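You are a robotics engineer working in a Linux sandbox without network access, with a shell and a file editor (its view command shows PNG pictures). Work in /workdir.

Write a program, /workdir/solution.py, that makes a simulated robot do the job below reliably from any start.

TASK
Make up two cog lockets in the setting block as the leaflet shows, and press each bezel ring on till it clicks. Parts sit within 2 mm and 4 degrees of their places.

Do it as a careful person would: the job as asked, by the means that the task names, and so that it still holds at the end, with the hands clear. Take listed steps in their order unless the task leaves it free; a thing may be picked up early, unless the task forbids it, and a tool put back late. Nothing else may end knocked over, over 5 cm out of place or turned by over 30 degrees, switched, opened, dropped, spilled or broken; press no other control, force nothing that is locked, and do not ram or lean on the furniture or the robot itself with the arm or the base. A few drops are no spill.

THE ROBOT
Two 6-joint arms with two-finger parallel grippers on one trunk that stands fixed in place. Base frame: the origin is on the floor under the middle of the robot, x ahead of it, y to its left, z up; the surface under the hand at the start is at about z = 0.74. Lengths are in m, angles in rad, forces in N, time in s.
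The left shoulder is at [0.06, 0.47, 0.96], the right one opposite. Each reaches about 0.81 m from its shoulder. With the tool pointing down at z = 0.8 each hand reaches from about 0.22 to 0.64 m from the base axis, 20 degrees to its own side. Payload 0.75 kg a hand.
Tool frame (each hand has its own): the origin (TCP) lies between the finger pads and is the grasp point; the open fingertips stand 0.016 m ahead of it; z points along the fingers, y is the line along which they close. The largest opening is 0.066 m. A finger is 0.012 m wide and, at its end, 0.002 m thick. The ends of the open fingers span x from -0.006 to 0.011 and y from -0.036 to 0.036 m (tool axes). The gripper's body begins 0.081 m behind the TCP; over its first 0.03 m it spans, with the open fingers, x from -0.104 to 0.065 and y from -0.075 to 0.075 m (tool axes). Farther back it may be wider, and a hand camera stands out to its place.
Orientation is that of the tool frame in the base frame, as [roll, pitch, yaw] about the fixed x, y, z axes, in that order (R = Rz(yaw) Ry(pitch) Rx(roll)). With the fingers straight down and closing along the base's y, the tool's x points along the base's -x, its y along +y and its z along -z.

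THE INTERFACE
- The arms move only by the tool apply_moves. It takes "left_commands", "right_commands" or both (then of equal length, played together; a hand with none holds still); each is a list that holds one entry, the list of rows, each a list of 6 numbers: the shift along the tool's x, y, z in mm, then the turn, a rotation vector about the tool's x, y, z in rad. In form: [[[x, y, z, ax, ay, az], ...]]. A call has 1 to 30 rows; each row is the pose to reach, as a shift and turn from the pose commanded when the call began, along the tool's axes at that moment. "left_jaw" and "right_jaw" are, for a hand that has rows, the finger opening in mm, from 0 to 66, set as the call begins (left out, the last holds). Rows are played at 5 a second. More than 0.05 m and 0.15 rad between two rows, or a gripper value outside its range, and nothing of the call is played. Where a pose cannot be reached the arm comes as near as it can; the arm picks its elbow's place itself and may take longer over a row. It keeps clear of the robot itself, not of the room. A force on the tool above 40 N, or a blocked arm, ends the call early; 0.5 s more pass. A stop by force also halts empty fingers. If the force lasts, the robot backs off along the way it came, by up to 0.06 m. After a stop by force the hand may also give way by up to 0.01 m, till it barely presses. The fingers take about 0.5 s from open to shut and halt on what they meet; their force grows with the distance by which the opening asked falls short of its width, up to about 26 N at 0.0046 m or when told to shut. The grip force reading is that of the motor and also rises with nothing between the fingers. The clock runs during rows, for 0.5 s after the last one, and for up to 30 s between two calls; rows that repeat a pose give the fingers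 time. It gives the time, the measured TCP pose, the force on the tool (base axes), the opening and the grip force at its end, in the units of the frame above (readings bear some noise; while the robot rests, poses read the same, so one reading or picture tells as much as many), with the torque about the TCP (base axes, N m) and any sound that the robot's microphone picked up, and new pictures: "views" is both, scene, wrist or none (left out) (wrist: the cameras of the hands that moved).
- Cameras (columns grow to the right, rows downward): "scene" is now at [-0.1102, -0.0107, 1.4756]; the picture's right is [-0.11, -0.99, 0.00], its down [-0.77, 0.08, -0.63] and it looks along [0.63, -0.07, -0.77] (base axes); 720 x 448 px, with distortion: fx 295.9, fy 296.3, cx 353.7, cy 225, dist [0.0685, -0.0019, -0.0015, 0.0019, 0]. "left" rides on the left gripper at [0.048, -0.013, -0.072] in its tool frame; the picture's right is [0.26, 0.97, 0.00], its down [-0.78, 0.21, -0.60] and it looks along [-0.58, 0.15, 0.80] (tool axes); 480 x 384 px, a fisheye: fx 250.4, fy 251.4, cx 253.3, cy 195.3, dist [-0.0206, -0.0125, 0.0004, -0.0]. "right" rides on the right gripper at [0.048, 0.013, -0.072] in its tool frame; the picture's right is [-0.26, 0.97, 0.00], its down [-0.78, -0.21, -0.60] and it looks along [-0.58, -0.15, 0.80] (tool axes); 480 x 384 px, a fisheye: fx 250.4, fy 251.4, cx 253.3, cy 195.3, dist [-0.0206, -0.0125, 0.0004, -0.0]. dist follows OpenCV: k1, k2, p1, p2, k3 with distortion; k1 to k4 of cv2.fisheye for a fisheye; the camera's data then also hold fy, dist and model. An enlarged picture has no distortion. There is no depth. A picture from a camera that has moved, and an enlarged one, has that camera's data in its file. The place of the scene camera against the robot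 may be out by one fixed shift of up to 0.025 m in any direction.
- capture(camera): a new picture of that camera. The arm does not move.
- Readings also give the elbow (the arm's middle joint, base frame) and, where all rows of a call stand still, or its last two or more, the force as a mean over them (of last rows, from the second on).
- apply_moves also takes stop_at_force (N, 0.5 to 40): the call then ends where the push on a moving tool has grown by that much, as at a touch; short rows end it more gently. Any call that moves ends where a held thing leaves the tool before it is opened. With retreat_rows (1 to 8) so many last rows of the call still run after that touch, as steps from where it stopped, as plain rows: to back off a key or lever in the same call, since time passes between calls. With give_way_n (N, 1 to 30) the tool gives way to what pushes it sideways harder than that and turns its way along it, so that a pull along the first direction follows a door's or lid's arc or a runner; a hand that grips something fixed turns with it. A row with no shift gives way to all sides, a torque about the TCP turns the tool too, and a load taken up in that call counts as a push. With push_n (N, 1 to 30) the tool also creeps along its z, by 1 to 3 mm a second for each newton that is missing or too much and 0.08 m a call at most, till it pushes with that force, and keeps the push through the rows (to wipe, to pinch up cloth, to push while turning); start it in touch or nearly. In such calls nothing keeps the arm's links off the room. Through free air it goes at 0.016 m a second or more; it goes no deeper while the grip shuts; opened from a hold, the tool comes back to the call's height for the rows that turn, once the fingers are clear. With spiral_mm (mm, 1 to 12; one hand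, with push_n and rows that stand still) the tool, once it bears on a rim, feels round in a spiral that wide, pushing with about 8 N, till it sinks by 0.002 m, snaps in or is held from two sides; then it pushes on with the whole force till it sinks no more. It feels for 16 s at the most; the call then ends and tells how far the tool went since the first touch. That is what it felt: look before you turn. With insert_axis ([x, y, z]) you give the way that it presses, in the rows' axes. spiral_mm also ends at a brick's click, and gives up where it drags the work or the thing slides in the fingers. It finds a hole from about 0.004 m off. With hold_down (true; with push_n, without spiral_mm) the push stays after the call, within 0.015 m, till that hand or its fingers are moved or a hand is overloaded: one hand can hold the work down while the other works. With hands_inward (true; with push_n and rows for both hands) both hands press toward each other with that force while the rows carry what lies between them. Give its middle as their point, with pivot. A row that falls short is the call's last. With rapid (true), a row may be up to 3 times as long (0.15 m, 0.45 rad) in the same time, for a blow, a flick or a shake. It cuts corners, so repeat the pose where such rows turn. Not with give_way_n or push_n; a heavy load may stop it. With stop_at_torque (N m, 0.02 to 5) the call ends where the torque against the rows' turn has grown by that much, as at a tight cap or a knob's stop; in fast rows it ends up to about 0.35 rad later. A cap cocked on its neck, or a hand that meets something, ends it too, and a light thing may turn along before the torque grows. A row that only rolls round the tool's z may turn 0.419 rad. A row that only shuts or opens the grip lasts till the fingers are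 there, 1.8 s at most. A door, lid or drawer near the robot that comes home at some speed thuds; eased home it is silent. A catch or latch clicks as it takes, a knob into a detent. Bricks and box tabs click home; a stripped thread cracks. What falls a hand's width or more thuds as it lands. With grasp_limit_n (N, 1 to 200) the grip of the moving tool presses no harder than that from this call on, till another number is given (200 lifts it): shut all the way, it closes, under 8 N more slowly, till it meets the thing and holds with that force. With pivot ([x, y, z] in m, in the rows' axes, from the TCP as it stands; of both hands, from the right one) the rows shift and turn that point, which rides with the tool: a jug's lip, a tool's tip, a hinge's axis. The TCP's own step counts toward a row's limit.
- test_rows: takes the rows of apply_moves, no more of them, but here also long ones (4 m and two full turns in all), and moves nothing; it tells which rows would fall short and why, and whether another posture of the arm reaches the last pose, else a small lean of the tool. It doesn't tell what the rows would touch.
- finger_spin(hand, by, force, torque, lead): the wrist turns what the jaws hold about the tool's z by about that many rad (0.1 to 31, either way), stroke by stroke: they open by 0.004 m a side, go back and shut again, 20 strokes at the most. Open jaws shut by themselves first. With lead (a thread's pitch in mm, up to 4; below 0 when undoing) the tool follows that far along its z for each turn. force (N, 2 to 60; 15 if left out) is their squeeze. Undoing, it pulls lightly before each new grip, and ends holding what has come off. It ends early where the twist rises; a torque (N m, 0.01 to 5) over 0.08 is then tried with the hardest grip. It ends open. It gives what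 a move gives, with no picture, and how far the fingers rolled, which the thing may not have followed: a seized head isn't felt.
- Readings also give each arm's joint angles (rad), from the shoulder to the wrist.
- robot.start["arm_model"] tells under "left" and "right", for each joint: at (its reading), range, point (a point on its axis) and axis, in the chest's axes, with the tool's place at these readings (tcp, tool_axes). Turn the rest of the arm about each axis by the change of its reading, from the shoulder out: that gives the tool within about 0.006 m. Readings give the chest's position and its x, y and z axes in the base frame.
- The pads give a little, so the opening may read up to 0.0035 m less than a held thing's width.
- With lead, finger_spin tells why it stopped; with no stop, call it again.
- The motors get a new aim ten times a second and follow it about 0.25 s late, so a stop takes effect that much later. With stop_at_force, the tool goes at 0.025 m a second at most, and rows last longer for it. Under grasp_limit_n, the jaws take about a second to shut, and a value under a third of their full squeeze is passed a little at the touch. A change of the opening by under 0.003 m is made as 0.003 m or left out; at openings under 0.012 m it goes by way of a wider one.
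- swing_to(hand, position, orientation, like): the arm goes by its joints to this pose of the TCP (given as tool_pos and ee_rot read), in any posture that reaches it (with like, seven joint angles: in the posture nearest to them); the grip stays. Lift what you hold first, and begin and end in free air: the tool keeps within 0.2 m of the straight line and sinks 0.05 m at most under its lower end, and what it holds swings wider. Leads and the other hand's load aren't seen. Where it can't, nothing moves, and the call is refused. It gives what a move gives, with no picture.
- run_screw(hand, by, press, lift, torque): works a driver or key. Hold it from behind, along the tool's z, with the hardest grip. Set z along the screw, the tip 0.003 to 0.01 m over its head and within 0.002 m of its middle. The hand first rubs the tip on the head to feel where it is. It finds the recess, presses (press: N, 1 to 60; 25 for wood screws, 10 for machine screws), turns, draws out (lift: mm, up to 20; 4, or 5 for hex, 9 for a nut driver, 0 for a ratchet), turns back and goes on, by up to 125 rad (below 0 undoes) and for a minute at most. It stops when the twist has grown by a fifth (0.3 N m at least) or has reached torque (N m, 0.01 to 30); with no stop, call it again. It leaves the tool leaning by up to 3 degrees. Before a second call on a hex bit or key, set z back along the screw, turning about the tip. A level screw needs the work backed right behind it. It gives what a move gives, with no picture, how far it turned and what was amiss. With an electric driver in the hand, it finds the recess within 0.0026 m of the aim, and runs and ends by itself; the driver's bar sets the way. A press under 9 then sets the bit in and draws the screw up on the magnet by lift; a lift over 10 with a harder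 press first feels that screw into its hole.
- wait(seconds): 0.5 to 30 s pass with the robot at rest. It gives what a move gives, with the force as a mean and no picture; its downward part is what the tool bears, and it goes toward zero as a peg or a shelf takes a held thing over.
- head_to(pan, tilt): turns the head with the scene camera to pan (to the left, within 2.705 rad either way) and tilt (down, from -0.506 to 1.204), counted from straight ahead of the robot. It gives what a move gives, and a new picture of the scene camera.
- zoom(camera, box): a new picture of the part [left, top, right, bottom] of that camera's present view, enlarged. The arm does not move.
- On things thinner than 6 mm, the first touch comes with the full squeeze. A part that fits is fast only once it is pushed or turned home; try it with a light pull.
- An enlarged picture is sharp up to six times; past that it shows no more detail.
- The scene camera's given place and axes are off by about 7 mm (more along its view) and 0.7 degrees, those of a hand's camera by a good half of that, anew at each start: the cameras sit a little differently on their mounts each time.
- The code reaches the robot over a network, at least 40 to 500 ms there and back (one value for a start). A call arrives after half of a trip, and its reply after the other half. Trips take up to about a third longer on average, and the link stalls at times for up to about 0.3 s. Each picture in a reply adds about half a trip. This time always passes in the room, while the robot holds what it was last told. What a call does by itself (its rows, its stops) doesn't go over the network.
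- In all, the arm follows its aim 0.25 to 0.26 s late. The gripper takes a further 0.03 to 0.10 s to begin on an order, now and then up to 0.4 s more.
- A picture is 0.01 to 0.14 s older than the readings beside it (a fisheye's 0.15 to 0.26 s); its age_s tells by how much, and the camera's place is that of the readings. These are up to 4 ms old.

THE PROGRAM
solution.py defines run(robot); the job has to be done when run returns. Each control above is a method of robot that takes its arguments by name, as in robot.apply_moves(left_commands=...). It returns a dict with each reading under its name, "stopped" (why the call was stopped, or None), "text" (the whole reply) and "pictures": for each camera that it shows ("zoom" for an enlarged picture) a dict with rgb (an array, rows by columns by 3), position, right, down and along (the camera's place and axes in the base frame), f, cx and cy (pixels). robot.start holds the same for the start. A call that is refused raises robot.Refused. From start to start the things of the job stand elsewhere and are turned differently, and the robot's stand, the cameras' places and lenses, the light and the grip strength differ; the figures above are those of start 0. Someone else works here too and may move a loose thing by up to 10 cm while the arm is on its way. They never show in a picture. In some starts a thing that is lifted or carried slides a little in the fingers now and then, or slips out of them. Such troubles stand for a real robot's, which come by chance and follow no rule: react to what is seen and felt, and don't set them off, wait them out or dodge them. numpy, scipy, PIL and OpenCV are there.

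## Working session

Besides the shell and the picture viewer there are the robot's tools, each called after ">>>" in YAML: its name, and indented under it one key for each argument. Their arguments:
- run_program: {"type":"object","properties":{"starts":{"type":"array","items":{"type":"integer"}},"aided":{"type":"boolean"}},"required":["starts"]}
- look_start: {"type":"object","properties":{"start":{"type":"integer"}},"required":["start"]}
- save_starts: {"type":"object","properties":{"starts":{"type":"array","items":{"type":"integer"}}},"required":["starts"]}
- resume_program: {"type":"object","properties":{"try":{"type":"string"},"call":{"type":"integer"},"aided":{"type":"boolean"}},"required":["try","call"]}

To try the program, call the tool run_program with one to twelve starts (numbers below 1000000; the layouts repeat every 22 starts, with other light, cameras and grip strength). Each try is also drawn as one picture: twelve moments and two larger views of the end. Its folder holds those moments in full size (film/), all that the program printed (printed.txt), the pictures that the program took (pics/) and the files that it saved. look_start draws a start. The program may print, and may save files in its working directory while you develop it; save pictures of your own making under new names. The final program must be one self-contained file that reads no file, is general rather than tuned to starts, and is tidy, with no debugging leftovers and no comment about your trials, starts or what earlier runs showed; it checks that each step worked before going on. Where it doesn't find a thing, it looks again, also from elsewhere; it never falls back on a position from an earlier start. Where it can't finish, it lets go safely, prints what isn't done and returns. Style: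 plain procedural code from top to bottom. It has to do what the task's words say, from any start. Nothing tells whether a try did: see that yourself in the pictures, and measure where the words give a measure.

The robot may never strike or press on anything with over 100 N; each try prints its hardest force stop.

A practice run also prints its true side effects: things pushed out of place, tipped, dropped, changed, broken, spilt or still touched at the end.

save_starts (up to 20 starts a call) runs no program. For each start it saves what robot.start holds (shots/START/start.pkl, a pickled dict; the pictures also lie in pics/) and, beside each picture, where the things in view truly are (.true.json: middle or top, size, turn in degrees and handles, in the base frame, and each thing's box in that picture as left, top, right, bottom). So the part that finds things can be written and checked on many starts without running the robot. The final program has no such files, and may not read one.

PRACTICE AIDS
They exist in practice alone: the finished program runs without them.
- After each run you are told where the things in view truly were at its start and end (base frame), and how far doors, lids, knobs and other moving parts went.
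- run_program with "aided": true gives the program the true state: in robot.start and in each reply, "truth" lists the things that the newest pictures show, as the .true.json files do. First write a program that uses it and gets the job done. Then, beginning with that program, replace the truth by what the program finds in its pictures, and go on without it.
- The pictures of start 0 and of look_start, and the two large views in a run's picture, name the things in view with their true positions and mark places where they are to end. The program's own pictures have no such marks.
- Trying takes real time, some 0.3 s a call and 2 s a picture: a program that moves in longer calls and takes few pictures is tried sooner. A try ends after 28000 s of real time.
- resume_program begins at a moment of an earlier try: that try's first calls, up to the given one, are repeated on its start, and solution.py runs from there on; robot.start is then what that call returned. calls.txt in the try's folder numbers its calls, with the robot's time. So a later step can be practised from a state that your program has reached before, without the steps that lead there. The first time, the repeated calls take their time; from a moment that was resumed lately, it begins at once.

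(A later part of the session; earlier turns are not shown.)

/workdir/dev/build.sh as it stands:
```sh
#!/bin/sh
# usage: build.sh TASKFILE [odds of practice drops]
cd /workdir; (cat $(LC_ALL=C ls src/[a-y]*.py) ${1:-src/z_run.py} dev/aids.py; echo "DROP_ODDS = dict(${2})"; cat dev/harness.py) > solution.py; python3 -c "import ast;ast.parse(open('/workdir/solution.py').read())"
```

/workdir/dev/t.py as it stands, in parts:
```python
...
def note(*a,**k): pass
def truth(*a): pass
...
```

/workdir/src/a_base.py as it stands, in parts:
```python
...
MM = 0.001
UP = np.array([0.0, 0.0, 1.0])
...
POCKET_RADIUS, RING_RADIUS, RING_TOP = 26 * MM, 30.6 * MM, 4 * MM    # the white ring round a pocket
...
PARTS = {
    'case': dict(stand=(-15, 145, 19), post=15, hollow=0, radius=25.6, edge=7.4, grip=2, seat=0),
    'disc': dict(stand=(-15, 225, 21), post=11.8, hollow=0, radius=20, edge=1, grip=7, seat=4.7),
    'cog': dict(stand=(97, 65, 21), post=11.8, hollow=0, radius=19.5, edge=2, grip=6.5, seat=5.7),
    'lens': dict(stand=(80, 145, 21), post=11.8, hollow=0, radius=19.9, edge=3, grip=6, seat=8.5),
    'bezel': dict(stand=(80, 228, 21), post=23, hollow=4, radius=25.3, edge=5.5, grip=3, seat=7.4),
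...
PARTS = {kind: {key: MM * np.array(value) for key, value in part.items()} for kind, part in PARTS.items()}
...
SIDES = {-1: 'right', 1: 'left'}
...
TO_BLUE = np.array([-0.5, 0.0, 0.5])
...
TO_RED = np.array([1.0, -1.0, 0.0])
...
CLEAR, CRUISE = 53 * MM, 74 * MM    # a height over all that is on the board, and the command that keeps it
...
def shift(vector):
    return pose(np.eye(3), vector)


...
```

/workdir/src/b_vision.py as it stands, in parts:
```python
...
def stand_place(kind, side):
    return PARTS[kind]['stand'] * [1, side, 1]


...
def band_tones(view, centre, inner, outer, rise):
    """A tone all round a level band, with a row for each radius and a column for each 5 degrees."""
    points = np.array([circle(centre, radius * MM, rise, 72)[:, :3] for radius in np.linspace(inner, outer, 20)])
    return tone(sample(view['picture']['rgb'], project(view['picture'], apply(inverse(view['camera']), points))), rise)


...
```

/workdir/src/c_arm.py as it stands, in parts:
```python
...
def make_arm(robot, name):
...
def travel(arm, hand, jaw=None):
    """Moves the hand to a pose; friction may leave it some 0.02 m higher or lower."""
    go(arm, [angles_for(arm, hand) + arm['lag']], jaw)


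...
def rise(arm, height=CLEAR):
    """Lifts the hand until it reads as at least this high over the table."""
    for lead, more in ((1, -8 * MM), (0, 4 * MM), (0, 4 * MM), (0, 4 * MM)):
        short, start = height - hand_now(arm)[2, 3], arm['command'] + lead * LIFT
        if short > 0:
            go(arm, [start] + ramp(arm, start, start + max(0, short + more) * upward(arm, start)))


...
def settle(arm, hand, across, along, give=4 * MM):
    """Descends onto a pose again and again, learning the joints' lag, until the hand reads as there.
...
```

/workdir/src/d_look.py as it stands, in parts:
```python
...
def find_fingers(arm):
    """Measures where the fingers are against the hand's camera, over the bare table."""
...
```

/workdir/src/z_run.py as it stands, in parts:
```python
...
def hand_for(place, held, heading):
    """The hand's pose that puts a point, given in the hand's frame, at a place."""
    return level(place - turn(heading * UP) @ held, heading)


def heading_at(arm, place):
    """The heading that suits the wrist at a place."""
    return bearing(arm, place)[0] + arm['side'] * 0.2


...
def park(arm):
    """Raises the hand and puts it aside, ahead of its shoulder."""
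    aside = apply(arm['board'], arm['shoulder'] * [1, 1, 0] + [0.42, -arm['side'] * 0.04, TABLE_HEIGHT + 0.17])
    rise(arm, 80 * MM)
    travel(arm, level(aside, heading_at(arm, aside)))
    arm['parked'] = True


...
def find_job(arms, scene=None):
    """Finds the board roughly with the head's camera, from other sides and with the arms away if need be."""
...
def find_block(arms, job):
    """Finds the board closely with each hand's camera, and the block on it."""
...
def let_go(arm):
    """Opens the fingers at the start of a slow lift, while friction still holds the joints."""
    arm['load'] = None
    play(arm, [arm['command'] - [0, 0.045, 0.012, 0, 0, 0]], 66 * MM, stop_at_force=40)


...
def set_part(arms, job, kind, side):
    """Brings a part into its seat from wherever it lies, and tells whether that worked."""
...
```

```bash
cd /workdir && cat src/bb_room.py src/c_arm.py src/d_look.py
```

```text
# ---------------------------------------------------------------- what stands on the board

def seat_place(job, side):
    return apply(job['block'], pocket_place(side))


def round_things(job):
    """The middle of the top and the radius of each known round thing; later ones lie over earlier ones."""
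    for side in SIDES:
        seat = seat_place(job, side)
        yield from [(seat + RING_TOP * UP, RING_RADIUS), (seat, POCKET_RADIUS)]
        for kind, part in PARTS.items():
            yield stand_place(kind, side) + part['hollow'] * UP, part['post']
            if (kind, side) not in job['taken']:
                yield stand_place(kind, side) + part['edge'] * UP, part['radius']
            if (kind, side) in job['done']:
                yield seat + (part['seat'] + part['edge']) * UP, part['radius']
                if kind == 'case':
                    yield from [(seat + NECK_TOP * UP, NECK_RADIUS), (seat + PARTS['disc']['seat'] * UP, NECK_BORE)]


def height_map(job):
    """The heights of all that is known, on a grid of 1 mm about the board's origin."""
    x, y = MM * (np.indices((1001, 1001)) - 500)
    heights = np.zeros(x.shape)
    for frame, (near, far, half, top) in ((job['board'], BOARD), (job['block'], BLOCK)):
        ahead, aside, _ = np.moveaxis(apply(inverse(frame), np.dstack([x, y, 0 * x])), -1, 0)
        heights[(ahead > near) & (ahead < far) & (np.abs(aside) < half)] = top
    for top, radius in round_things(job):
        heights[np.hypot(x - top[0], y - top[1]) < radius] = top[2]
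    return heights


def height_at(heights, points):
    cells = np.clip(np.round(points / MM).astype(int) + 500, 0, 1000)
    return heights[cells[..., 0], cells[..., 1]]


def widened(heights, margin):
    size = 2 * round(margin / MM) + 1
    return cv2.dilate(heights, cv2.getStructuringElement(cv2.MORPH_ELLIPSE, (size, size)))


def resting_poses(heights, kind, places):
    """For each place, the lowest pose of a part with its middle over it, level or leaning."""
    part = PARTS[kind]
    underside = np.vstack([circle(part['hollow'] * (share < 0.9) * UP, share * part['radius'], UP, 24)[:, :3]
                           for share in (0.55, 0.8, 0.98)])
    leans = [lean for tilt in np.arange(0.09, 0.85, 0.09) for lean in circle(0, tilt, UP, 16)[:, :3]]
    poses = np.tile(shift(UP), (len(places), 1, 1))
    poses[:, :2, 3] = places[:, :2]
    for rotation in map(turn, [np.zeros(3)] + leans):
        points = underside @ rotation.T
        height = (height_at(heights, places[:, None] + points) - points[:, 2]).max(1)
        lower = height < poses[:, 2, 3] - 0.02 * MM
        poses[lower, :3, :3], poses[lower, 2, 3] = rotation, height[lower]
    return poses


# ---------------------------------------------------------------- arms
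# A hand's frame lies midway between the lowest corners of its leaning fingers; it is level, with
# x the way the fingers lean and y the line along which they close.

def tool_in_hand(lean):
    rotation = turn([0, -lean, 0]) @ np.diag([1.0, -1.0, -1.0])
    return pose(rotation, -rotation @ CORNER)


def read_tool(reply, name):
    return pose(Rotation.from_euler('xyz', reply[name + '_ee_rot']).as_matrix(), reply[name + '_tool_pos'])


def forward(arm, angles):
    """The tool's pose at these joint angles, and its Jacobian."""
    frame, axes, points = arm['chest'], [], []
    for axis, point, change in zip(arm['axes'], arm['points'], angles - arm['zero']):
        axes.append(frame[:3, :3] @ axis)
        points.append(apply(frame, point))
        frame = frame @ motion(np.r_[0, 0, 0, axis * change], point)
    frame = frame @ arm['tool']
    return frame, np.hstack([np.cross(axes, frame[:3, 3] - points), axes]).T


def joint_angles(arm, tool, angles):
    """The joint angles, near those given, that put the tool at this pose."""
    for _ in range(100):
        frame, jacobian = forward(arm, angles)
        error = np.r_[tool[:3, 3] - frame[:3, 3], turn_vector(tool[:3, :3] @ frame[:3, :3].T)]
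        if np.abs(error).max() < 1e-6:
            return angles
        step = np.linalg.solve(jacobian.T @ jacobian + 1e-7 * np.eye(6), jacobian.T @ error)
        angles = angles + step * min(1, 0.3 / np.abs(step).max())
    raise Trouble(f"the {arm['name']} arm cannot reach its goal")


def read_angles(arm, reply):
    name = arm['name']
    return joint_angles(arm, read_tool(reply, name), np.array(reply[name + '_joint angles'])[JOINTS])


def make_arm(robot, name):
    start = robot.start
    model = start['arm_model'][name]
    axes = np.array(model['axis'])[JOINTS]
    left, _, right = np.linalg.svd(np.array(model['tool_axes']).T)
    arm = dict(robot=robot, name=name, side=1 if name == 'left' else -1, reply=start,
               chest=pose(np.array(start['chest axes']).T, start['chest position']),
               axes=axes / np.linalg.norm(axes, axis=1)[:, None], points=np.array(model['point'])[JOINTS],
               zero=np.array(model['at'])[JOINTS], tool=pose(left @ right, model['tcp']),
               fingers=np.eye(4), lag=np.zeros(6), lean=0.45, load=None, parked=False)
    arm['board'] = arm['to_board'] = shift(-TABLE_HEIGHT * UP)
    arm['shoulder'] = apply(arm['chest'], arm['points'][1])
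    arm['command'] = read_angles(arm, start)
    arm['mount'] = inverse(read_tool(start, name)) @ camera_pose(start['pictures'][name])
    return arm


def opening(arm):
    return arm['reply'][arm['name'] + '_grip_width']


def hand_in_tool(arm):
    return arm['fingers'] @ inverse(tool_in_hand(arm['lean']))


def hand_now(arm):
    return arm['to_board'] @ read_tool(arm['reply'], arm['name']) @ hand_in_tool(arm)


def camera_now(arm):
    return arm['to_board'] @ read_tool(arm['reply'], arm['name']) @ arm['mount']


def bearing(arm, place):
    """The direction from the arm's shoulder to a place on the board, and the distance."""
    x, y, _ = place - apply(arm['board'], arm['shoulder'])
    return np.arctan2(y, x), np.hypot(x, y)


def angles_for(arm, hand):
    """The joint angles for a hand's pose on the board, with the camera on the far side."""
    tool = inverse(arm['to_board']) @ hand @ inverse(hand_in_tool(arm))
    x, y, _ = tool[:3, 3] - arm['shoulder']
    return joint_angles(arm, tool, np.array([-arm['side'] * np.arctan2(y, x), 0.9, 1.2, 0, 0.9, -2.8]))


def play(arm, path, jaw=None, **options):
    """Commands the arm through these joint angles, a row for each."""
    name = arm['name']
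    if jaw is not None:
        options[name + '_jaw'] = float(np.clip(jaw / MM, 0, 66))
    for first in range(0, len(path), 24):
        piece, origin = path[first:first + 24], inverse(forward(arm, arm['command'])[0])
        steps = [origin @ forward(arm, angles)[0] for angles in piece]
        rows = [np.r_[step[:3, 3] / MM, turn_vector(step[:3, :3])].tolist() for step in steps]
        try:
            arm['reply'] = arm['robot'].apply_moves(**{name + '_commands': [rows]}, **options)
        except arm['robot'].Refused as refusal:
            raise Trouble(f'a move of the {name} arm was refused: {refusal}')
        arm['command'] = piece[-1]
        if arm['reply']['stopped']:
            arm['command'] = read_angles(arm, arm['reply'])
            return False
    return True


def ramp(arm, start, end, step=25 * MM):
    """Joint angles from start to end in rows short enough."""
    a, b = forward(arm, start)[0], forward(arm, end)[0]
    count = int(np.ceil(max(1, np.linalg.norm(a[:3, 3] - b[:3, 3]) / step, np.abs(end - start).sum() / 0.14)))
    return list(np.linspace(start, end, count + 1)[1:])


def go(arm, path, jaw=None):
    """Moves the arm from where it is through these joint angles, which must not end in a stop."""
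    if not play(arm, ramp(arm, arm['command'], path[0]) + path[1:], jaw):
        raise Trouble(f"the {arm['name']} arm was stopped: {arm['reply']['stopped']}")


def travel(arm, hand, jaw=None):
    """Moves the hand to a pose; friction may leave it some 0.02 m higher or lower."""
    go(arm, [angles_for(arm, hand) + arm['lag']], jaw)


def upward(arm, angles):
    """How the joints turn for each metre that the hand rises."""
    return np.linalg.solve(hand_jacobian(arm, angles), [0, 0, 1, 0, 0, 0])


def rise(arm, height=CLEAR):
    """Lifts the hand until it reads as at least this high over the table."""
    for lead, more in ((1, -8 * MM), (0, 4 * MM), (0, 4 * MM), (0, 4 * MM)):
        short, start = height - hand_now(arm)[2, 3], arm['command'] + lead * LIFT
        if short > 0:
            go(arm, [start] + ramp(arm, start, start + max(0, short + more) * upward(arm, start)))


def descend(arm, hand):
    """Lifts the hand a little and lowers it onto a pose, so that the joints lag alike each time."""
    low = angles_for(arm, hand) + arm['lag']
    up = upward(arm, low - arm['lag'])
    go(arm, [low + LIFT, low + LIFT + 7 * MM * up] + [low + height * up for height in DESCENT])
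    return hand[:3, 3] - hand_now(arm)[:3, 3]


def hand_jacobian(arm, angles):
    tool, jacobian = forward(arm, angles)
    lever = tool[:3, :3] @ hand_in_tool(arm)[:3, 3]
    axes = arm['to_board'][:3, :3]
    return np.vstack([axes @ (jacobian[:3] + np.cross(jacobian[3:].T, lever).T), axes @ jacobian[3:]])


def settle(arm, hand, across, along, give=4 * MM):
    """Descends onto a pose again and again, learning the joints' lag, until the hand reads as there.

    It ends early where the hand stays too high though told to go lower by give: it rests on something.
    The waist sticks when it is to turn very little, so the other joints make up for it.
    """
    goal, before = angles_for(arm, hand), arm['lag']
    jacobian = hand_jacobian(arm, goal) * np.array([1, 1, 1, 0.02, 0.02, 0.02])[:, None]
    for _ in range(25):
        miss = descend(arm, hand)
        note('   settle', arm, -miss / MM, arm['lag'] * 1000)
        if miss[2] < -along and jacobian[2] @ (before - arm['lag']) > give:
            arm['lag'] = before
            note('BLOCKED', arm, -miss / MM)
            return
        change = np.linalg.lstsq(jacobian[:, 1:], jacobian @ (goal - read_angles(arm, arm['reply'])), rcond=None)[0]
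        arm['lag'] = arm['lag'] + np.r_[0, change] * (0.9 if np.linalg.norm(miss) > 3 * MM else 0.35)
        if np.hypot(*miss[:2]) < across and abs(miss[2]) < along:
            return


def set_jaw(arm, jaw, rows=2, ease=0.0, **options):
    """Moves the fingers; ease takes that much of the downward pull off the shoulder and elbow."""
    play(arm, [arm['command'] + ease * upward(arm, arm['command']) * [0, 1, 1, 0, 0, 0]] * rows, jaw, **options)


# ---------------------------------------------------------------- looking

def take_view(arm, picture):
    """A hand camera's picture with the camera's and the hand's pose and the pixels that are hidden."""
    hidden = finger_mask(picture, inverse(arm['fingers']) @ arm['mount'], opening(arm))
    return dict(picture=picture, camera=camera_now(arm), hand=hand_now(arm), hidden=hidden)


def close_up(arm):
    """An enlarged view of what lies between the fingers."""
    view = take_view(arm, arm['robot'].zoom(camera=arm['name'], box=ZOOM_BOX)['pictures']['zoom'])
    note('close_up', arm, view=view)
    return view


def covered(view, points):
    """The same view with the pixels of a convex thing hidden as well."""
    pixels = project(view['picture'], apply(inverse(view['camera']), points)).clip(-5000, 5000)
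    return dict(view, hidden=cv2.fillConvexPoly(np.uint8(view['hidden']), cv2.convexHull(pixels.astype(np.int32)), 1) > 0)


def behind(view, load):
    """The same view with the pixels of a held part hidden as well."""
    part = PARTS[load['kind']]
    return covered(view, apply(view['hand'] @ load['held'], circle(part['edge'] * UP, part['radius'] + 0.8 * MM, UP)[:, :3]))


def locate(view, outline, guess, depth=2 * MM, reaches=(10, 6, 4, 3)):
    """The pose of a thing that lies near a guess, and the share of its outline that fits."""
    tip = min(0.08, tilt_of(guess))
    slack = [3 * MM, 3 * MM, depth + tip * 20 * MM, tip, tip, 0.05]
    (change,), (share,) = fit_outlines(view, [(moved(guess, outline), guess[:3, 3], slack)], reaches)
    note('  locate', None, round(share, 2), (change @ guess)[:3, 3] / MM, round(np.degrees(yaw_of(change @ guess)), 1), round(np.degrees(tilt_of(change @ guess))), outline=moved(change @ guess, outline))
    return change @ guess, share


def fit_board(view, job, offset):
    """How far off a view's camera is, how the block stands, and the shares of both that fit."""
    eye = apply(offset, view['camera'][:3, 3])
    board = board_outline(job['taken'], eye), apply(offset @ view['camera'], [0, 0, 0.11]), [0.01] * 3 + [0.05] * 3
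    block = far_side(moved(job['block'], block_outline()), eye), job['block'][:3, 3], [6 * MM, 6 * MM, 0, 0, 0, 0.05]
    changes, shares = fit_outlines(dict(view, camera=offset @ view['camera']), [board, block], (30, 30, 20, 12, 6, 4, 3))
    return shares, inverse(changes[0]) @ offset, inverse(changes[0]) @ changes[1] @ job['block']


def look(arm, job, spread=0.0):
    """Finds from a wide view where the hand truly is over the board, and where the block stands."""
    view = take_view(arm, arm['robot'].capture(camera=arm['name'])['pictures'][arm['name']])
    if arm['load']:
        view = behind(view, arm['load'])
    steps = np.arange(-round(spread / 0.02), round(spread / 0.02) + 1) * 0.02
    shares, error, block = max((fit_board(view, job, shift((x, y, 0))) for x in steps for y in steps), key=lambda fit: fit[0])
    note('look', arm, np.array(shares), (error @ view['hand'] - view['hand'])[:3, 3] / MM, np.degrees(turn_vector(error[:3, :3])), 'block', block[:2, 3] / MM, round(np.degrees(yaw_of(block)), 1), view=dict(view), error=error, taken=set(job['taken']), block=job['block'])
    if shares[0] < 0.4:
        raise Trouble('the board was not recognised')
    arm['to_board'] = error @ arm['to_board']
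    if shares[1] > 0.7:
        job['block'] = block
    return {**view, 'camera': camera_now(arm), 'hand': hand_now(arm), 'block seen': shares[1] > 0.7}


def find_fingers(arm):
    """Measures where the fingers are against the hand's camera, over the bare table."""
    arm['lean'] = 0.15
    for aside, height in ((0.26, 0.12), (0.18, 0.12), (0.26, 0.16), (0.32, 0.14)):
        place = np.array([-0.135, arm['side'] * aside, height])
        hand = level(place, bearing(arm, place)[0] + arm['side'] * 0.25)
        travel(arm, shift(0.08 * UP) @ hand, jaw=45 * MM)
        travel(arm, hand)
        picture = arm['robot'].zoom(camera=arm['name'], box=ZOOM_BOX)['pictures']['zoom']
        view = dict(picture=picture, camera=arm['mount'], hidden=np.zeros(picture['rgb'].shape[:2], bool))
        fingers = finger_outline(opening(arm)), CORNER, [6 * MM] * 3 + [0.01] * 3
        (change,), (share,) = fit_outlines(view, [fingers], (45, 45, 30, 20, 10, 6, 4, 3))
        note('fingers', arm, share, (apply(change, CORNER) - CORNER) / MM)
        if share > 0.8:
            arm['fingers'] = change
            return
    raise Trouble(f"the {arm['name']} fingers were not recognised")


def find_pocket(view, job, side):
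    """The pose of the middle of a pocket's floor."""
    eye = apply(inverse(job['block']), view['camera'][:3, 3])
    edges = moved(shift(-pocket_place(side)), far_side(rectangle(BLOCK, TO_BLUE + TO_LIGHT), eye))
    guess = job['block'] @ shift(pocket_place(side))
    pocket, share = locate(view, np.vstack([ring_outline(), edges]), guess, reaches=(14, 8, 6, 4, 3))
    if share < 0.4:
        raise Trouble('the pocket was not recognised')
    return pocket


def find_part(view, job, kind, near, reach):
    """How a part lies within reach of a place, or None."""
    rim, outline, places = rim_outline(kind), part_outline(kind), grid(near, reach, 1 * MM)
    if kind in INSIDE:
        places = places[np.min([np.hypot(*(places - seat_place(job, side))[:, :2].T) for side in SIDES], 0) > 4 * MM]
    poses = resting_poses(height_map(job), kind, places)
    rough, share = locate(view, rim, poses[edge_scores(view, rim, poses).argmax()], depth=0.5 * MM)
    rough, _ = best_turn(view, outline, rough, PERIOD.get(kind, 0))
    fine, fits = locate(view, outline, rough, depth=1 * MM)
    note('find_part', None, kind, round(share, 2), round(fits, 2), fine[:3, 3] / MM, round(np.degrees(tilt_of(fine))))
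    return fine if fits > 0.55 else rough if share > 0.6 else None


def inspect(view, job, kind, side):
    """The way in which a part is off its seat: zero where it is in, None where it is to be fetched anew."""
    pocket = find_pocket(view, job, side)[:3, 3]
    neck, clear = find_neck(view, pocket)
    seen = clear > 0.5 and np.linalg.norm(neck - pocket) < 1 * MM
    if seen and kind != 'bezel':
        job['necks'][side] = neck - pocket
    seat = pocket + job['necks'][side]
    note('inspect', None, kind, side, round(clear, 2), (neck - pocket) / MM, truth(None, kind, side), seat=seat, pocket=pocket, truth=true_pose(kind, side), job=dict(job, taken=set(job['taken']), done=set(job['done'])))
    if kind == 'case':
        return np.zeros(2) if seen else None
    if kind == 'bezel':
        found, share = locate(view, part_outline(kind), level(seat + 9.5 * MM * UP, 0))
        return np.zeros(2) if share > 0.55 and np.hypot(*(found[:3, 3] - seat)[:2]) < 1.5 * MM else None
    white, blue, red = (np.median(band_tones(view, pocket + RING_TOP * UP, 28, 30, TO_BLUE)),
                        *(np.median(band_tones(view, seat + 7 * MM * UP, 2, 15, rise))
                          - np.median(band_tones(view, pocket + RING_TOP * UP, 28, 30, rise)) for rise in (TO_BLUE, TO_RED)))
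    if kind == 'lens':
        band, limit, sign = band_tones(view, seat + 7.7 * MM * UP, 18, 22, TO_BLUE), white + blue - 0.13, -1
    else:
        band, limit, sign = band_tones(view, seat + NECK_TOP * UP, 21, 22.3, TO_BLUE), white - 0.45, 1
    band = uniform_filter1d(band.mean(0), 8, mode='wrap')
    note('  tones', None, round(blue, 2), round(red, 2), round(band.min() - limit, 2), round(band.min() - np.median(band), 2), band.argmin() * 5)
    if not {'disc': blue < -0.35, 'cog': red > 0.36, 'lens': blue > -0.6}[kind]:
        return None
    return sign * circle(0, 1, UP, 72)[band.argmin(), :2] * (band.min() < limit)


def find_turns(view, job, side):
    """How far the case, and the cog if it is in, are turned against the block."""
    seat = find_pocket(view, job, side) @ shift(job['necks'][side])
    centre = seat
    if ('bezel', side) in job['done']:
        found, share = locate(view, part_outline('bezel'), seat @ shift(8 * MM * UP), depth=4 * MM)
        centre = level(found[:3, 3] * [1, 1, 0] + seat[:3, 3] * UP, yaw_of(seat)) if share > 0.6 else seat
    bail, score = best_turn(view, hole(BAIL, 2.7 * MM, -TO_LIGHT), centre, PERIOD['case'], 0.004)
    if score < 0.3:
        raise Trouble("the case's bail was not recognised")
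    turns = [yaw_of(inverse(seat) @ bail)]
    if ('cog', side) in job['done']:
        guess, _ = best_turn(view, windows_outline(), centre @ shift(PARTS['cog']['seat'] * UP), PERIOD['cog'])
        cog, share = locate(view, windows_outline(), guess, depth=4 * MM)
        turns += [yaw_of(inverse(seat) @ cog)] * int(share > 0.6)
    note('turns', None, side, round(score, 2), np.degrees(turns), truth(None, 'case', side), truth(None, 'cog', side))
    return np.array(turns)
```

```bash
cd /workdir && cat src/z_run.py dev/aids.py dev/harness.py
```

```text
# ---------------------------------------------------------------- choosing and placing a hand

def hand_for(place, held, heading):
    """The hand's pose that puts a point, given in the hand's frame, at a place."""
    return level(place - turn(heading * UP) @ held, heading)


def heading_at(arm, place):
    """The heading that suits the wrist at a place."""
    return bearing(arm, place)[0] + arm['side'] * 0.2


def lowest(heights, hand, lean, width):
    """The height under which the hand would meet something while its fingers close on this width."""
    finger = MM * np.array([(-0.8, 0, 16), (8.7, 2, 16), (-4, 6, 6), (11, 6, 6), (-8, 10, -4), (13, 10, -4), (-15, 20, -24)])
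    fingers = [(finger + [0, width / 2 + gap * MM, 0]) * [1, side, 1] for gap in (1.5, 4, 6) for side in SIDES]
    body = MM * np.array([(x, y, -81) for x in (-104, -75) for y in range(-75, 76, 15)])
    points = apply(hand @ tool_in_hand(lean), np.vstack(fingers + [body]))
    return hand[2, 3] + np.max(height_at(heights, points) - points[:, 2])


def grip_for(heights, kind, lying, lean, heading):
    """The hand's pose for gripping a part as it lies, how much of the rim it takes, and how poor that is."""
    part = PARTS[kind]
    slope = abs(lying[:3, 2] @ turn(heading * UP)[:, 1])
    middle = apply(lying, part['edge'] / 2 * UP)
    top = middle[2] + part['edge'] / 2 - slope * part['radius']
    hand = hand_for(middle, [1 * MM, 0, 0], heading)
    hand[2, 3] = max(top - part['edge'] - part['grip'], lowest(heights, hand, lean, 2 * part['radius']) + 1.2 * MM)
    bite = top - hand[2, 3]
    on_bail = kind == 'case' and abs(np.sin(heading - yaw_of(lying))) > 0.9
    return hand, bite, 3 * on_bail + 3 * slope - bite / (8 * MM) + max(0, 3 - bite / MM)


def park(arm):
    """Raises the hand and puts it aside, ahead of its shoulder."""
    aside = apply(arm['board'], arm['shoulder'] * [1, 1, 0] + [0.42, -arm['side'] * 0.04, TABLE_HEIGHT + 0.17])
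    rise(arm, 80 * MM)
    travel(arm, level(aside, heading_at(arm, aside)))
    arm['parked'] = True


def awkwardness(arm, lean, places, headings):
    """How near an arm comes to a straight elbow or wrist, at which it moves less steadily."""
    try:
        angles = np.array([angles_for(dict(arm, lean=lean), hand) for hand in map(level, places, headings)])
    except Trouble:
        return np.inf
    return max(0, 1.2 - angles[:, 2].min()) + 0.4 * max(0, np.abs(angles[:, 3]).max() - 0.6) + 0.4 * lean


def choose_arm(arms, places, twist=None, hindrance=lambda lean, heading: 0):
    """The arm and the headings that best reach these places; the other arm is put aside.

    With a twist, the second heading is that far from the first.
    """
    choices = []
    for arm in arms:
        for more in np.arange(0, 1.7, 0.2):
            headings = np.array([heading_at(arm, place) for place in places])
            headings[0] += arm['side'] * more
            if twist is not None:
                headings = arm['side'] * max(arm['side'] * (headings - [0, twist])) + np.array([0, twist])
            for lean in np.arange(0.35, 0.64, 0.04):
                cost = awkwardness(arm, lean, places, headings) + 0.3 * more + hindrance(lean, headings[0])
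                choices.append((cost, arm, lean, headings))
    cost, arm, lean, headings = min(choices, key=lambda choice: choice[0])
    note('choose', arm, round(cost, 2), round(lean, 2), headings, headings[0] - heading_at(arm, places[0]))
    if cost == np.inf:
        raise Trouble('neither arm reaches the place')
    for other in arms:
        rise(other)
        if other is not arm and not other['parked']:
            park(other)
    arm['parked'], arm['lean'] = False, lean
    return arm, headings


def hover(arm, job, base, hand, jaw=None):
    """Brings the hand to a pose given in the frame of the board or the block, looking on the way."""
    goal = job[base] @ hand
    travel(arm, shift(max(0, CRUISE - goal[2, 3]) * UP) @ goal, jaw)
    look(arm, job)
    settle(arm, job[base] @ hand, 2.5 * MM, 2.5 * MM, give=30 * MM)
    look(arm, job)


def over_seat(arms, job, side, hindrance=lambda lean, heading: 0):
    """Brings an open hand over a pocket, and tells the arm, its heading and where the case's middle is."""
    arm, (heading,) = choose_arm(arms, [seat_place(job, side)], None, hindrance)
    hover(arm, job, 'block', level(pocket_place(side) + 25 * MM * UP, heading - yaw_of(job['block'])), 66 * MM)
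    return arm, heading, find_pocket(close_up(arm), job, side)[:3, 3] + job['necks'][side]


def overlook(arm, job, place, spread=0.0):
    """A wide view from high over a place."""
    rise(arm, 80 * MM)
    arm['parked'], arm['lean'] = False, 0.45
    travel(arm, level(place, heading_at(arm, place)))
    return look(arm, job, spread)


# ---------------------------------------------------------------- finding things

def find_job(arms, scene=None):
    """Finds the board roughly with the head's camera, from other sides and with the arms away if need be."""
    robot = arms[0]['robot']
    for pan in (robot.start['head pan, tilt'][0], 0, 0.4, -0.4, None):
        board = scene and find_board(scene, camera_pose(scene))
        if board is not None:
            for arm in arms:
                arm['board'] = arm['to_board'] = inverse(board)
            return
        if pan is not None:
            for arm in arms:
                park(arm)
            scene = robot.head_to(pan=pan, tilt=0.9)['pictures']['scene']
    raise Trouble('the job board was not found')


def find_block(arms, job):
    """Finds the board closely with each hand's camera, and the block on it."""
    for arm in arms:
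        view = overlook(arm, job, np.array([-0.03, arm['side'] * 0.24, 0.16]), spread=0.06)
        arm['board'] = arm['to_board']
    if not view['block seen']:
        rings = np.vstack([moved(shift(pocket_place(side)), ring_outline()[::4]) for side in SIDES])
        places, best = grid(np.zeros(3), 0.12, 3 * MM), 0
        for yaw in np.arange(-0.6, 0.61, 0.05):
            poses = np.array([level(place, yaw) for place in places])
            scores = edge_scores(view, rings, poses)
            if scores.max() > best:
                best, job['block'] = scores.max(), poses[scores.argmax()]


def seek(arms, job, kind, side):
    """Looks for a part all over its half of the board, on its stand and by its seat, and tells how it lies."""
    poses = resting_poses(height_map(job), kind, grid(np.array([0.035, side * 0.14, 0]), 0.2, 3 * MM))
    scores = np.zeros(len(poses))
    for x, y in ((0.01, 0.07), (0.07, 0.14), (0.01, 0.22)):
        place = np.array([x, side * y, 0.12])
        arm, _ = choose_arm(arms, [place])
        view = overlook(arm, job, place)
        note('survey', arm, kind, side, truth(arm, kind, side), view=view, truth=true_pose(kind, side), job=dict(job, taken=set(job['taken']), done=set(job['done'])))
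        for top, radius in round_things(job):
            rim = circle(top, radius + 2.5 * MM, UP, 24)[:, :3]
            view = covered(view, np.vstack([rim, rim - 12 * MM * UP * (top[2] < BLOCK[3])]))
        scores = np.maximum(scores, edge_scores(view, rim_outline(kind), poses, 1.5))
    leads = [(0.45, stand_place(kind, side), 15 * MM), (0.5, seat_place(job, side), 28 * MM)]
    for _ in range(3):
        place = poses[scores.argmax(), :3, 3]
        leads.append((scores.max(), place, 12 * MM))
        scores[np.linalg.norm(poses[:, :3, 3] - place, axis=1) < 15 * MM] = 0
    note('leads', None, *[np.r_[lead[0], lead[1] / MM] for lead in leads[2:]], true_pose(kind, side) is not None and true_pose(kind, side)[:3, 3] / MM)
    for _, place, reach in sorted(leads, key=lambda lead: -lead[0]):
        arm, (heading,) = choose_arm(arms, [place])
        hover(arm, job, 'board', level(place * [1, 1, 0] + (CLEAR + 5 * MM) * UP, heading), 66 * MM)
        lying = find_part(close_up(arm), job, kind, place, reach)
        if lying is not None:
            return lying
    raise Trouble(f'the {kind} was not found')


# ---------------------------------------------------------------- handling parts

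def let_go(arm):
    """Opens the fingers at the start of a slow lift, while friction still holds the joints."""
    arm['load'] = None
    play(arm, [arm['command'] - [0, 0.045, 0.012, 0, 0, 0]], 66 * MM, stop_at_force=40)


def holds(arm, kind):
    return -6.5 * MM < opening(arm) - 2 * PARTS[kind]['radius'] < 2.5 * MM


def fetch(arms, job, kind, side, lying):
    """Picks a part up with the arm that suits best, and tells which."""
    width, place = 2 * PARTS[kind]['radius'], lying[:3, 3]
    heights = widened(height_map(dict(job, taken=job['taken'] | {(kind, side)})), 1 * MM)
    twist = np.clip(wrapped(yaw_of(job['block']) - yaw_of(lying), PERIOD[kind]), -1.3, 1.3) if kind in PERIOD else None
    arm, headings = choose_arm(arms, [place, seat_place(job, side) + 15 * MM * UP], twist,
                               lambda lean, heading: grip_for(heights, kind, lying, lean, heading)[2])
    hand = grip_for(heights, kind, lying, arm['lean'], headings[0])[0]
    above = max(hand[2, 3] + 22 * MM, lowest(widened(heights, 8 * MM), hand, arm['lean'], width) + 10 * MM)
    hover(arm, job, 'board', shift((above - hand[2, 3]) * UP) @ hand, width + 10 * MM)
    job['taken'].add((kind, side))
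    lying = find_part(close_up(arm), job, kind, place, 12 * MM)
    if lying is None:
        raise Trouble(f'the {kind} is not where it should be')
    hand, bite, _ = grip_for(widened(height_map(job), 1 * MM), kind, lying, arm['lean'], headings[0])
    note('grip', arm, hand[:3, 3] / MM, round(bite / MM, 1), truth(arm, kind, side))
    settle(arm, shift((above - hand[2, 3]) * UP) @ hand, 1.2 * MM, 1.2 * MM)
    settle(arm, hand, 1.2 * MM, np.clip(bite / 4, 0.6 * MM, 1.2 * MM))
    if bite < 2 * MM:
        go(arm, [arm['command'] - depth * MM * upward(arm, arm['command']) for depth in (1, 2, 3)])
    set_jaw(arm, 0, 6, ease=6 * MM * (bite >= 2 * MM), grasp_limit_n=6)
    view = close_up(arm)
    held = inverse(view['hand']) @ lying
    held[1, 3] = 0
    found, share = locate(view, part_outline(kind), view['hand'] @ held)
    held = inverse(view['hand']) @ found if share > 0.55 else held
    note('lifted', arm, held[:3, 3] / MM, round(np.degrees(yaw_of(held) + headings[0]), 1), round(share, 2), round(opening(arm) / MM, 1), truth(arm, kind, side))
    if not holds(arm, kind):
        let_go(arm)
        raise Trouble(f'the fingers missed the {kind}')
    arm['load'] = dict(kind=kind, held=held, heading=headings[1])
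    rise(arm)
    return arm


def put(arm, job, side):
    """Holds a part just over its seat and lets it go."""
    load = arm['load']
    kind = load['kind']

    def above(seat, height):
        held, heading = load['held'], load['heading']
        if kind in PERIOD:
            heading += np.clip(wrapped(yaw_of(job['block']) - yaw_of(held) - heading, PERIOD[kind]), -0.25, 0.25)
        height += (RING_TOP if kind == 'case' else NECK_TOP) + 3.5 * MM
        height += max(held[2, 3], np.sin(tilt_of(held)) * PARTS[kind]['radius'] - 3 * MM, 0)
        return hand_for(seat + height * UP, held[:3, 3], heading)

    mishap(arm, job, kind, side, 'way', above(seat_place(job, side), 6 * MM))
    hover(arm, job, 'block', inverse(job['block']) @ above(seat_place(job, side), 6 * MM))
    mishap(arm, job, kind, side, 'hover', above(seat_place(job, side), 6 * MM))
    for across in np.linspace(0.5, 0.9, 9) * MM:
        view = close_up(arm)
        if kind in ('disc', 'cog', 'bezel'):
            found, share = locate(view, part_outline(kind), view['hand'] @ load['held'], reaches=(14, 8, 6, 4, 3))
            note('  held', arm, ((inverse(view['hand']) @ found) - load['held'])[:3, 3] / MM, round(share, 2))
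            if share > 0.6:
                load['held'] = inverse(view['hand']) @ found
        seat = find_pocket(behind(view, load), job, side)[:3, 3] + job['necks'][side]
        miss = np.r_[(seat - apply(view['hand'], load['held'][:3, 3]))[:2], (above(seat, 0) - view['hand'])[2, 3]]
        note('over', arm, -miss / MM, round(np.degrees(yaw_of(view['hand'] @ load['held']) - yaw_of(job['block'])), 1), held=load['held'])
        if np.hypot(*miss[:2]) < across and abs(miss[2]) < 2 * MM:
            break
        settle(arm, above(seat, 0), across - 0.05 * MM, 1.6 * MM)
    let_go(arm)


def nudge(arms, job, kind, side, way):
    """Closes the fingers just over the neck, so that a part that leans on it slides in."""
    direction = np.arctan2(way[1], way[0])
    arm, heading, seat = over_seat(arms, job, side, lambda lean, heading: 2 * max(0.4, abs(np.cos(heading - direction))))
    for height in NECK_TOP + MM * np.array([0.6, 1.1, 1.6]):
        settle(arm, level(seat + height * UP, heading), 1 * MM, 0.5 * MM)
        set_jaw(arm, 2 * PARTS[kind]['radius'] - 3 * MM, 8, ease=3 * MM, grasp_limit_n=6)
        width = opening(arm)
        note('nudged', arm, (hand_now(arm)[:3, 3] - seat) / MM, round(width / MM, 1), round(np.degrees(heading - direction)))
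        let_go(arm)
        if width < 2 * NECK_RADIUS - 3 * MM:
            break
    return arm


def twist(arms, job, side, angle):
    """Turns a case in its pocket, by the last joint alone."""
    arm, heading, seat = over_seat(arms, job, side)
    settle(arm, level(seat + 9.4 * MM * UP, heading), 0.8 * MM, 0.8 * MM)
    set_jaw(arm, 0, 6, ease=6 * MM, grasp_limit_n=6)
    goal = yaw_of(hand_now(arm)) + np.clip(angle, -0.25, 0.25)
    for _ in range(8):
        short = goal - yaw_of(hand_now(arm))
        note('  twist', arm, round(np.degrees(short), 1), (hand_now(arm)[:3, 3] - seat) / MM, round(opening(arm) / MM, 1))
        if short * np.sign(angle) < 0.004:
            break
        go(arm, [arm['command'] + [0, 0, 0, 0, 0, short / hand_jacobian(arm, arm['command'])[5, 5]]])
    let_go(arm)
    return arm


def press(arms, job, side):
    """Presses a bezel straight down with both fingertips, and tells the arm and whether it clicked."""
    arm, heading, seat = over_seat(arms, job, side)
    set_jaw(arm, 42 * MM, grasp_limit_n=200)
    settle(arm, level(seat + 19.5 * MM * UP, heading), 0.8 * MM, 1.2 * MM)
    jacobian = hand_jacobian(arm, arm['command'])
    path = [arm['command'], arm['command'] - (hand_now(arm)[2, 3] - seat[2] - 14 * MM) * upward(arm, arm['command'])]
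    play(arm, ramp(arm, *path, 1.5 * MM) + [path[-1]] * 3)
    for force in (10, 15, 20, 24, 28, 32, 35, 35):
        if arm['reply'].get('heard') or arm['reply']['stopped']:
            break
        felt = arm['to_board'][:3, :3] @ arm['reply'][arm['name'] + '_mean force']
        note('push', arm, force, felt, (hand_now(arm)[:3, 3] - seat) / MM)
        path.append(path[-1] + jacobian[:3].T @ ((felt - force * UP) * [0.25, 0.25, 0.9]) / STIFFNESS)
        play(arm, ramp(arm, *path[-2:], 2 * MM) + [path[-1]] * 3)
    clicked = 'snap' in str(arm['reply'].get('heard'))
    note('pressed', arm, arm['reply'].get('heard'), arm['reply'].get(arm['name'] + '_mean force'), truth(arm, 'bezel', side))
    play(arm, path[:1] if arm['reply']['stopped'] else path[::-1])
    rise(arm, seat[2] + 25 * MM)
    set_jaw(arm, 66 * MM)
    return arm, clicked


# ---------------------------------------------------------------- the job

def make_sure(arms, arm, job, kind, side):
    """Sees to it that a part at its seat is right in and square with the block; false if it is not there."""
    if (kind, side) not in job['done']:
        way = inspect(close_up(arm), job, kind, side)
        for _ in range(4):
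            if way is not None and way.any():
                arm = nudge(arms, job, kind, side, way)
                way = inspect(close_up(arm), job, kind, side)
        if way is None or way.any():
            return False
        if kind == 'bezel':
            arm, clicked = press(arms, job, side)
            if not clicked:
                return False
        job['done'].add((kind, side))
    for _ in range(12):
        turns = find_turns(close_up(arm), job, side)
        if np.abs(turns).max() < np.radians(2.2) or abs(turns.mean()) < np.radians(0.8):
            break
        arm = twist(arms, job, side, -turns.mean())
    if np.abs(turns).max() > np.radians(4) and kind == 'bezel':
        print(f'Not right: the {SIDES[side]} locket is turned by {np.degrees(np.abs(turns).max()):.0f} degrees.')
    return True


def set_part(arms, job, kind, side):
    """Brings a part into its seat from wherever it lies, and tells whether that worked."""
    lying, upset = level(stand_place(kind, side), 0), False
    for _ in range(8):
        try:
            if upset:
                find_job(arms)
                find_block(arms, job)
            carriers = [arm for arm in arms if arm['load']]
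            if upset and not carriers and (kind, side) in job['taken']:
                if make_sure(arms, over_seat(arms, job, side)[0], job, kind, side):
                    return True
            upset = False
            if carriers:
                arm, _ = choose_arm(carriers, [seat_place(job, side)])
            else:
                arm = fetch(arms, job, kind, side, seek(arms, job, kind, side) if lying is None else lying)
            put(arm, job, side)
            if make_sure(arms, arm, job, kind, side):
                return True
        except Trouble as trouble:
            print(f'The {SIDES[side]} {kind}: {trouble}.')
            note('TROUBLE', None, str(trouble)[:90])
            upset = True
            for arm in arms:
                if not arm['parked'] and not (arm['load'] and holds(arm, kind)):
                    let_go(arm)
        lying = None
    return False


def run(robot):
    arms = [make_arm(robot, name) for name in SIDES.values()]
    job = dict(board=np.eye(4), block=np.eye(4), taken=set(), done=set(), necks={side: np.zeros(3) for side in SIDES})
    find_job(arms, robot.start['pictures']['scene'])
    for arm in arms:
        find_fingers(arm)
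    find_block(arms, job)
    failed = set()
    for kind in PARTS:
        for side in SIDES:
            if side not in failed:
                note('PART', None, kind, side, max(arm['reply']['time_s'] for arm in arms))
                if not set_part(arms, job, kind, side):
                    note('FAILED', None, kind, side, truth(None, kind, side))
                    failed.add(side)
                else:
                    note('SEATED', None, truth(None, kind, side))
    for arm in arms:
        park(arm)


# ---- development aids
WORDS = {'case': 'locket case', 'disc': 'brass disc', 'cog': 'copper cog', 'lens': 'domed lens', 'bezel': 'bezel ring'}
def truths():
    return [LOG[0][1].get('truth') or []] + [e[3]['truth'] for e in LOG if e[0] == 'call' and e[3].get('truth')]
def true_frame(name):
    B = [t for tt in truths() for t in tt if t['name'] == name][-1]
    return level(np.array([*B['centre'][:2], 0.74]), np.radians(B['yaw'] + 90)) @ shift([-0.035 * (name != 'setting block'), 0, 0])
def true_thing(kind, side):
    F = inverse(true_frame('setting block'))
    for T in truths()[::-1]:
        C = [t for t in T if WORDS[kind] in t['name'] and apply(F, t['centre'])[1] * side > -0.035]
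        if C: return max(C, key=lambda t: apply(F, t['centre'])[1] * side)
def true_pose(kind, side, frame='blue job board'):
    if not truths()[-1]: return None
    t = true_thing(kind, side)
    half = dict(case=5.75, disc=0.5, cog=1, lens=3.5, bezel=2.75)[kind] * MM
    return inverse(true_frame(frame)) @ level(np.array(t['centre']), np.radians(t['yaw'] + 90)) @ shift([-4.4 * MM * (kind == 'case'), 0, -half])
def truth(arm, kind, side):
    P = true_pose(kind, side, 'setting block')
    return P is not None and (kind, np.round((P[:3, 3] - pocket_place(side)) / MM, 1).tolist(), round(np.degrees(yaw_of(P))), true_thing(kind, side)['tilt'])
DROPS = {}
def mishap(arm, job, kind, side, stage, goal):
    """Practice only: opens the fingers on the way, to try the recovery."""
    first = (kind, side) not in DROPS
    if first:
        rng = np.random.default_rng(int(abs(LOG[0][1]['left_tool_pos'][0]) * 1e4) + int(arm['reply']['time_s'] * 10))
        DROPS[kind, side] = [rng.choice(['way', 'hover', 'none'], p=DROP_ODDS.get(kind, [0, 0, 1])), max(0, rng.uniform(-0.15, 1)), rng]
    plan, fraction, rng = DROPS[kind, side]
    if plan != stage: return
    DROPS[kind, side][0] = 'none'
    if stage == 'way':
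        end = angles_for(arm, shift((CRUISE - goal[2, 3]) * UP) @ goal) + arm['lag']
        go(arm, [arm['command'] + fraction * (end - arm['command'])])
    else:
        angle = rng.uniform(0, 7)
        settle(arm, shift(fraction * 5 * MM * np.array([np.cos(angle), np.sin(angle), 0]) - 4 * MM * UP) @ goal, 1.5 * MM, 1.5 * MM)
    play(arm, [arm['command']] * 3, 66 * MM)
    note('DROP', arm, kind, side, stage, round(fraction, 2), hand_now(arm)[:3, 3] / MM)
    arm['load'] = None
    raise Trouble('dropped for practice')


# ---- development harness
import pickle as _pickle
LOG = []
def note(tag, arm=None, *a, **k):
    LOG.append(('note', tag, arm and arm['name'], a, k))
    if a:
        with np.printoptions(suppress=True, precision=2, linewidth=200):
            with open('notes.txt', 'a') as f: print(len(LOG) - 1, tag, arm['name'][0] if arm else '', *a, file=f)
class _Robot:
    def __init__(self, robot): self._r = robot; self.start = robot.start; self.Refused = robot.Refused; self.n = 0; LOG.append(('start', robot.start))
    def __getattr__(self, name):
        def call(**k):
            r = getattr(self._r, name)(**k); self.n += 1
            LOG.append(('call', name, k, r, self.n)); return r
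        return call
_run = run
def run(robot):
    try: _run(_Robot(robot))
    finally: _pickle.dump(LOG, open('log.pkl', 'wb'))
```

```bash
cd /workdir && python3 - <<'E'
import re
p='src/z_run.py'; s=open(p).read()
i=s.index('def run(robot):')
s=s[:i]+'''def put_back(arms, job, side):
    """Sets a part that is still in a hand back on its stand."""
    for arm in arms:
        if arm['load']:
            kind, held = arm['load']['kind'], arm['load']['held']
            place = stand_place(kind, side) + 2 * MM * UP
            try:
                rise(arm)
                hand = hand_for(place, held[:3, 3], heading_at(arm, place))
                travel(arm, shift((CRUISE - hand[2, 3]) * UP) @ hand)
                settle(arm, shift(15 * MM * UP) @ hand, 2 * MM, 2 * MM, give=30 * MM)
                settle(arm, hand, 1.5 * MM, 1.5 * MM)
            except Trouble as trouble:
                print(f'The {kind} could not be put back: {trouble}.')
            let_go(arm)


def run(robot):
    arms = [make_arm(robot, name) for name in SIDES.values()]
    job = dict(board=np.eye(4), block=np.eye(4), taken=set(), done=set(), necks={side: np.zeros(3) for side in SIDES})
    sides = list(SIDES)
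    try:
        find_job(arms, robot.start['pictures']['scene'])
        for arm in arms:
            find_fingers(arm)
        find_block(arms, job)
        for kind in PARTS:
            for side in list(sides):
                note('PART', None, kind, side, max(arm['reply']['time_s'] for arm in arms))
                if not set_part(arms, job, kind, side):
                    note('FAILED', None, kind, side, truth(None, kind, side))
                    put_back(arms, job, side)
                    sides.remove(side)
                note('SEATED', None, truth(None, kind, side))
    except Trouble as trouble:
        print(f'Stopped: {trouble}.')
    for arm in arms:
        try:
            park(arm)
        except Trouble as trouble:
            print(f"The {arm['name']} hand may not be clear: {trouble}.")
    for side, name in SIDES.items():
        missing = [kind for kind in PARTS if (kind, side) not in job['done']]
        print(f'Not done: the {name} locket still needs its ' + ', '.join(missing) + '.' if missing else f'The {name} locket is made up.')
'''
open(p,'w').write(s)
p='src/d_look.py'; s=open(p).read()
old=s[s.index("    white, blue, red = (np.median"):s.index("    if kind == 'lens':\n        band")]
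new='''    white, pale = (np.median(band_tones(view, pocket + RING_TOP * UP, 28, 30, rise)) for rise in (TO_BLUE, TO_RED))
    blue = np.median(band_tones(view, seat + 7 * MM * UP, 2, 15, TO_BLUE)) - white
    red = np.median(band_tones(view, seat + 7 * MM * UP, 2, 15, TO_RED)) - pale
'''
s=s.replace(old,new)
open(p,'w').write(s)
E
sh dev/build.sh src/z_run.py "disc=[0,1,0],cog=[0.3,0.7,0],lens=[0,1,0],bezel=[0.3,0.7,0]"; cat dev/t41.py; ls; ls runs 2>/dev/null | tail -3
```

```text
exec(open('/workdir/dev/t.py').read())
np.set_printoptions(precision=1)
keep=sys.argv[2].split(',') if len(sys.argv)>2 else ['PART','DROP','TROUBLE','inspect','touch','lifted','nudged','SEATED','FAILED','FLIPPED','pressed']
for run in sorted(glob.glob(f'/workdir/runs/{sys.argv[1]}*')):
    L=pickle.load(open(run+'/log.pkl','rb')); print(run[-10:]); last=None
    for i,e in enumerate(L):
        if e[0]=='call' and e[3].get('stopped') : print('   ',i,'STOP',e[3]['stopped'][:70])
        if e[0]!='note' or e[1].strip() not in keep: continue
        a=e[3]
        if e[1]=='inspect': a=a[-1][1:] if a[-1] else a
        print('' if e[1]=='PART' else '   ',i,e[1],(e[2] or ' ')[0],*a)
dev
pics
runs
shots
solution.py
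src
start0
026_start47
027_start44
027_start45
```

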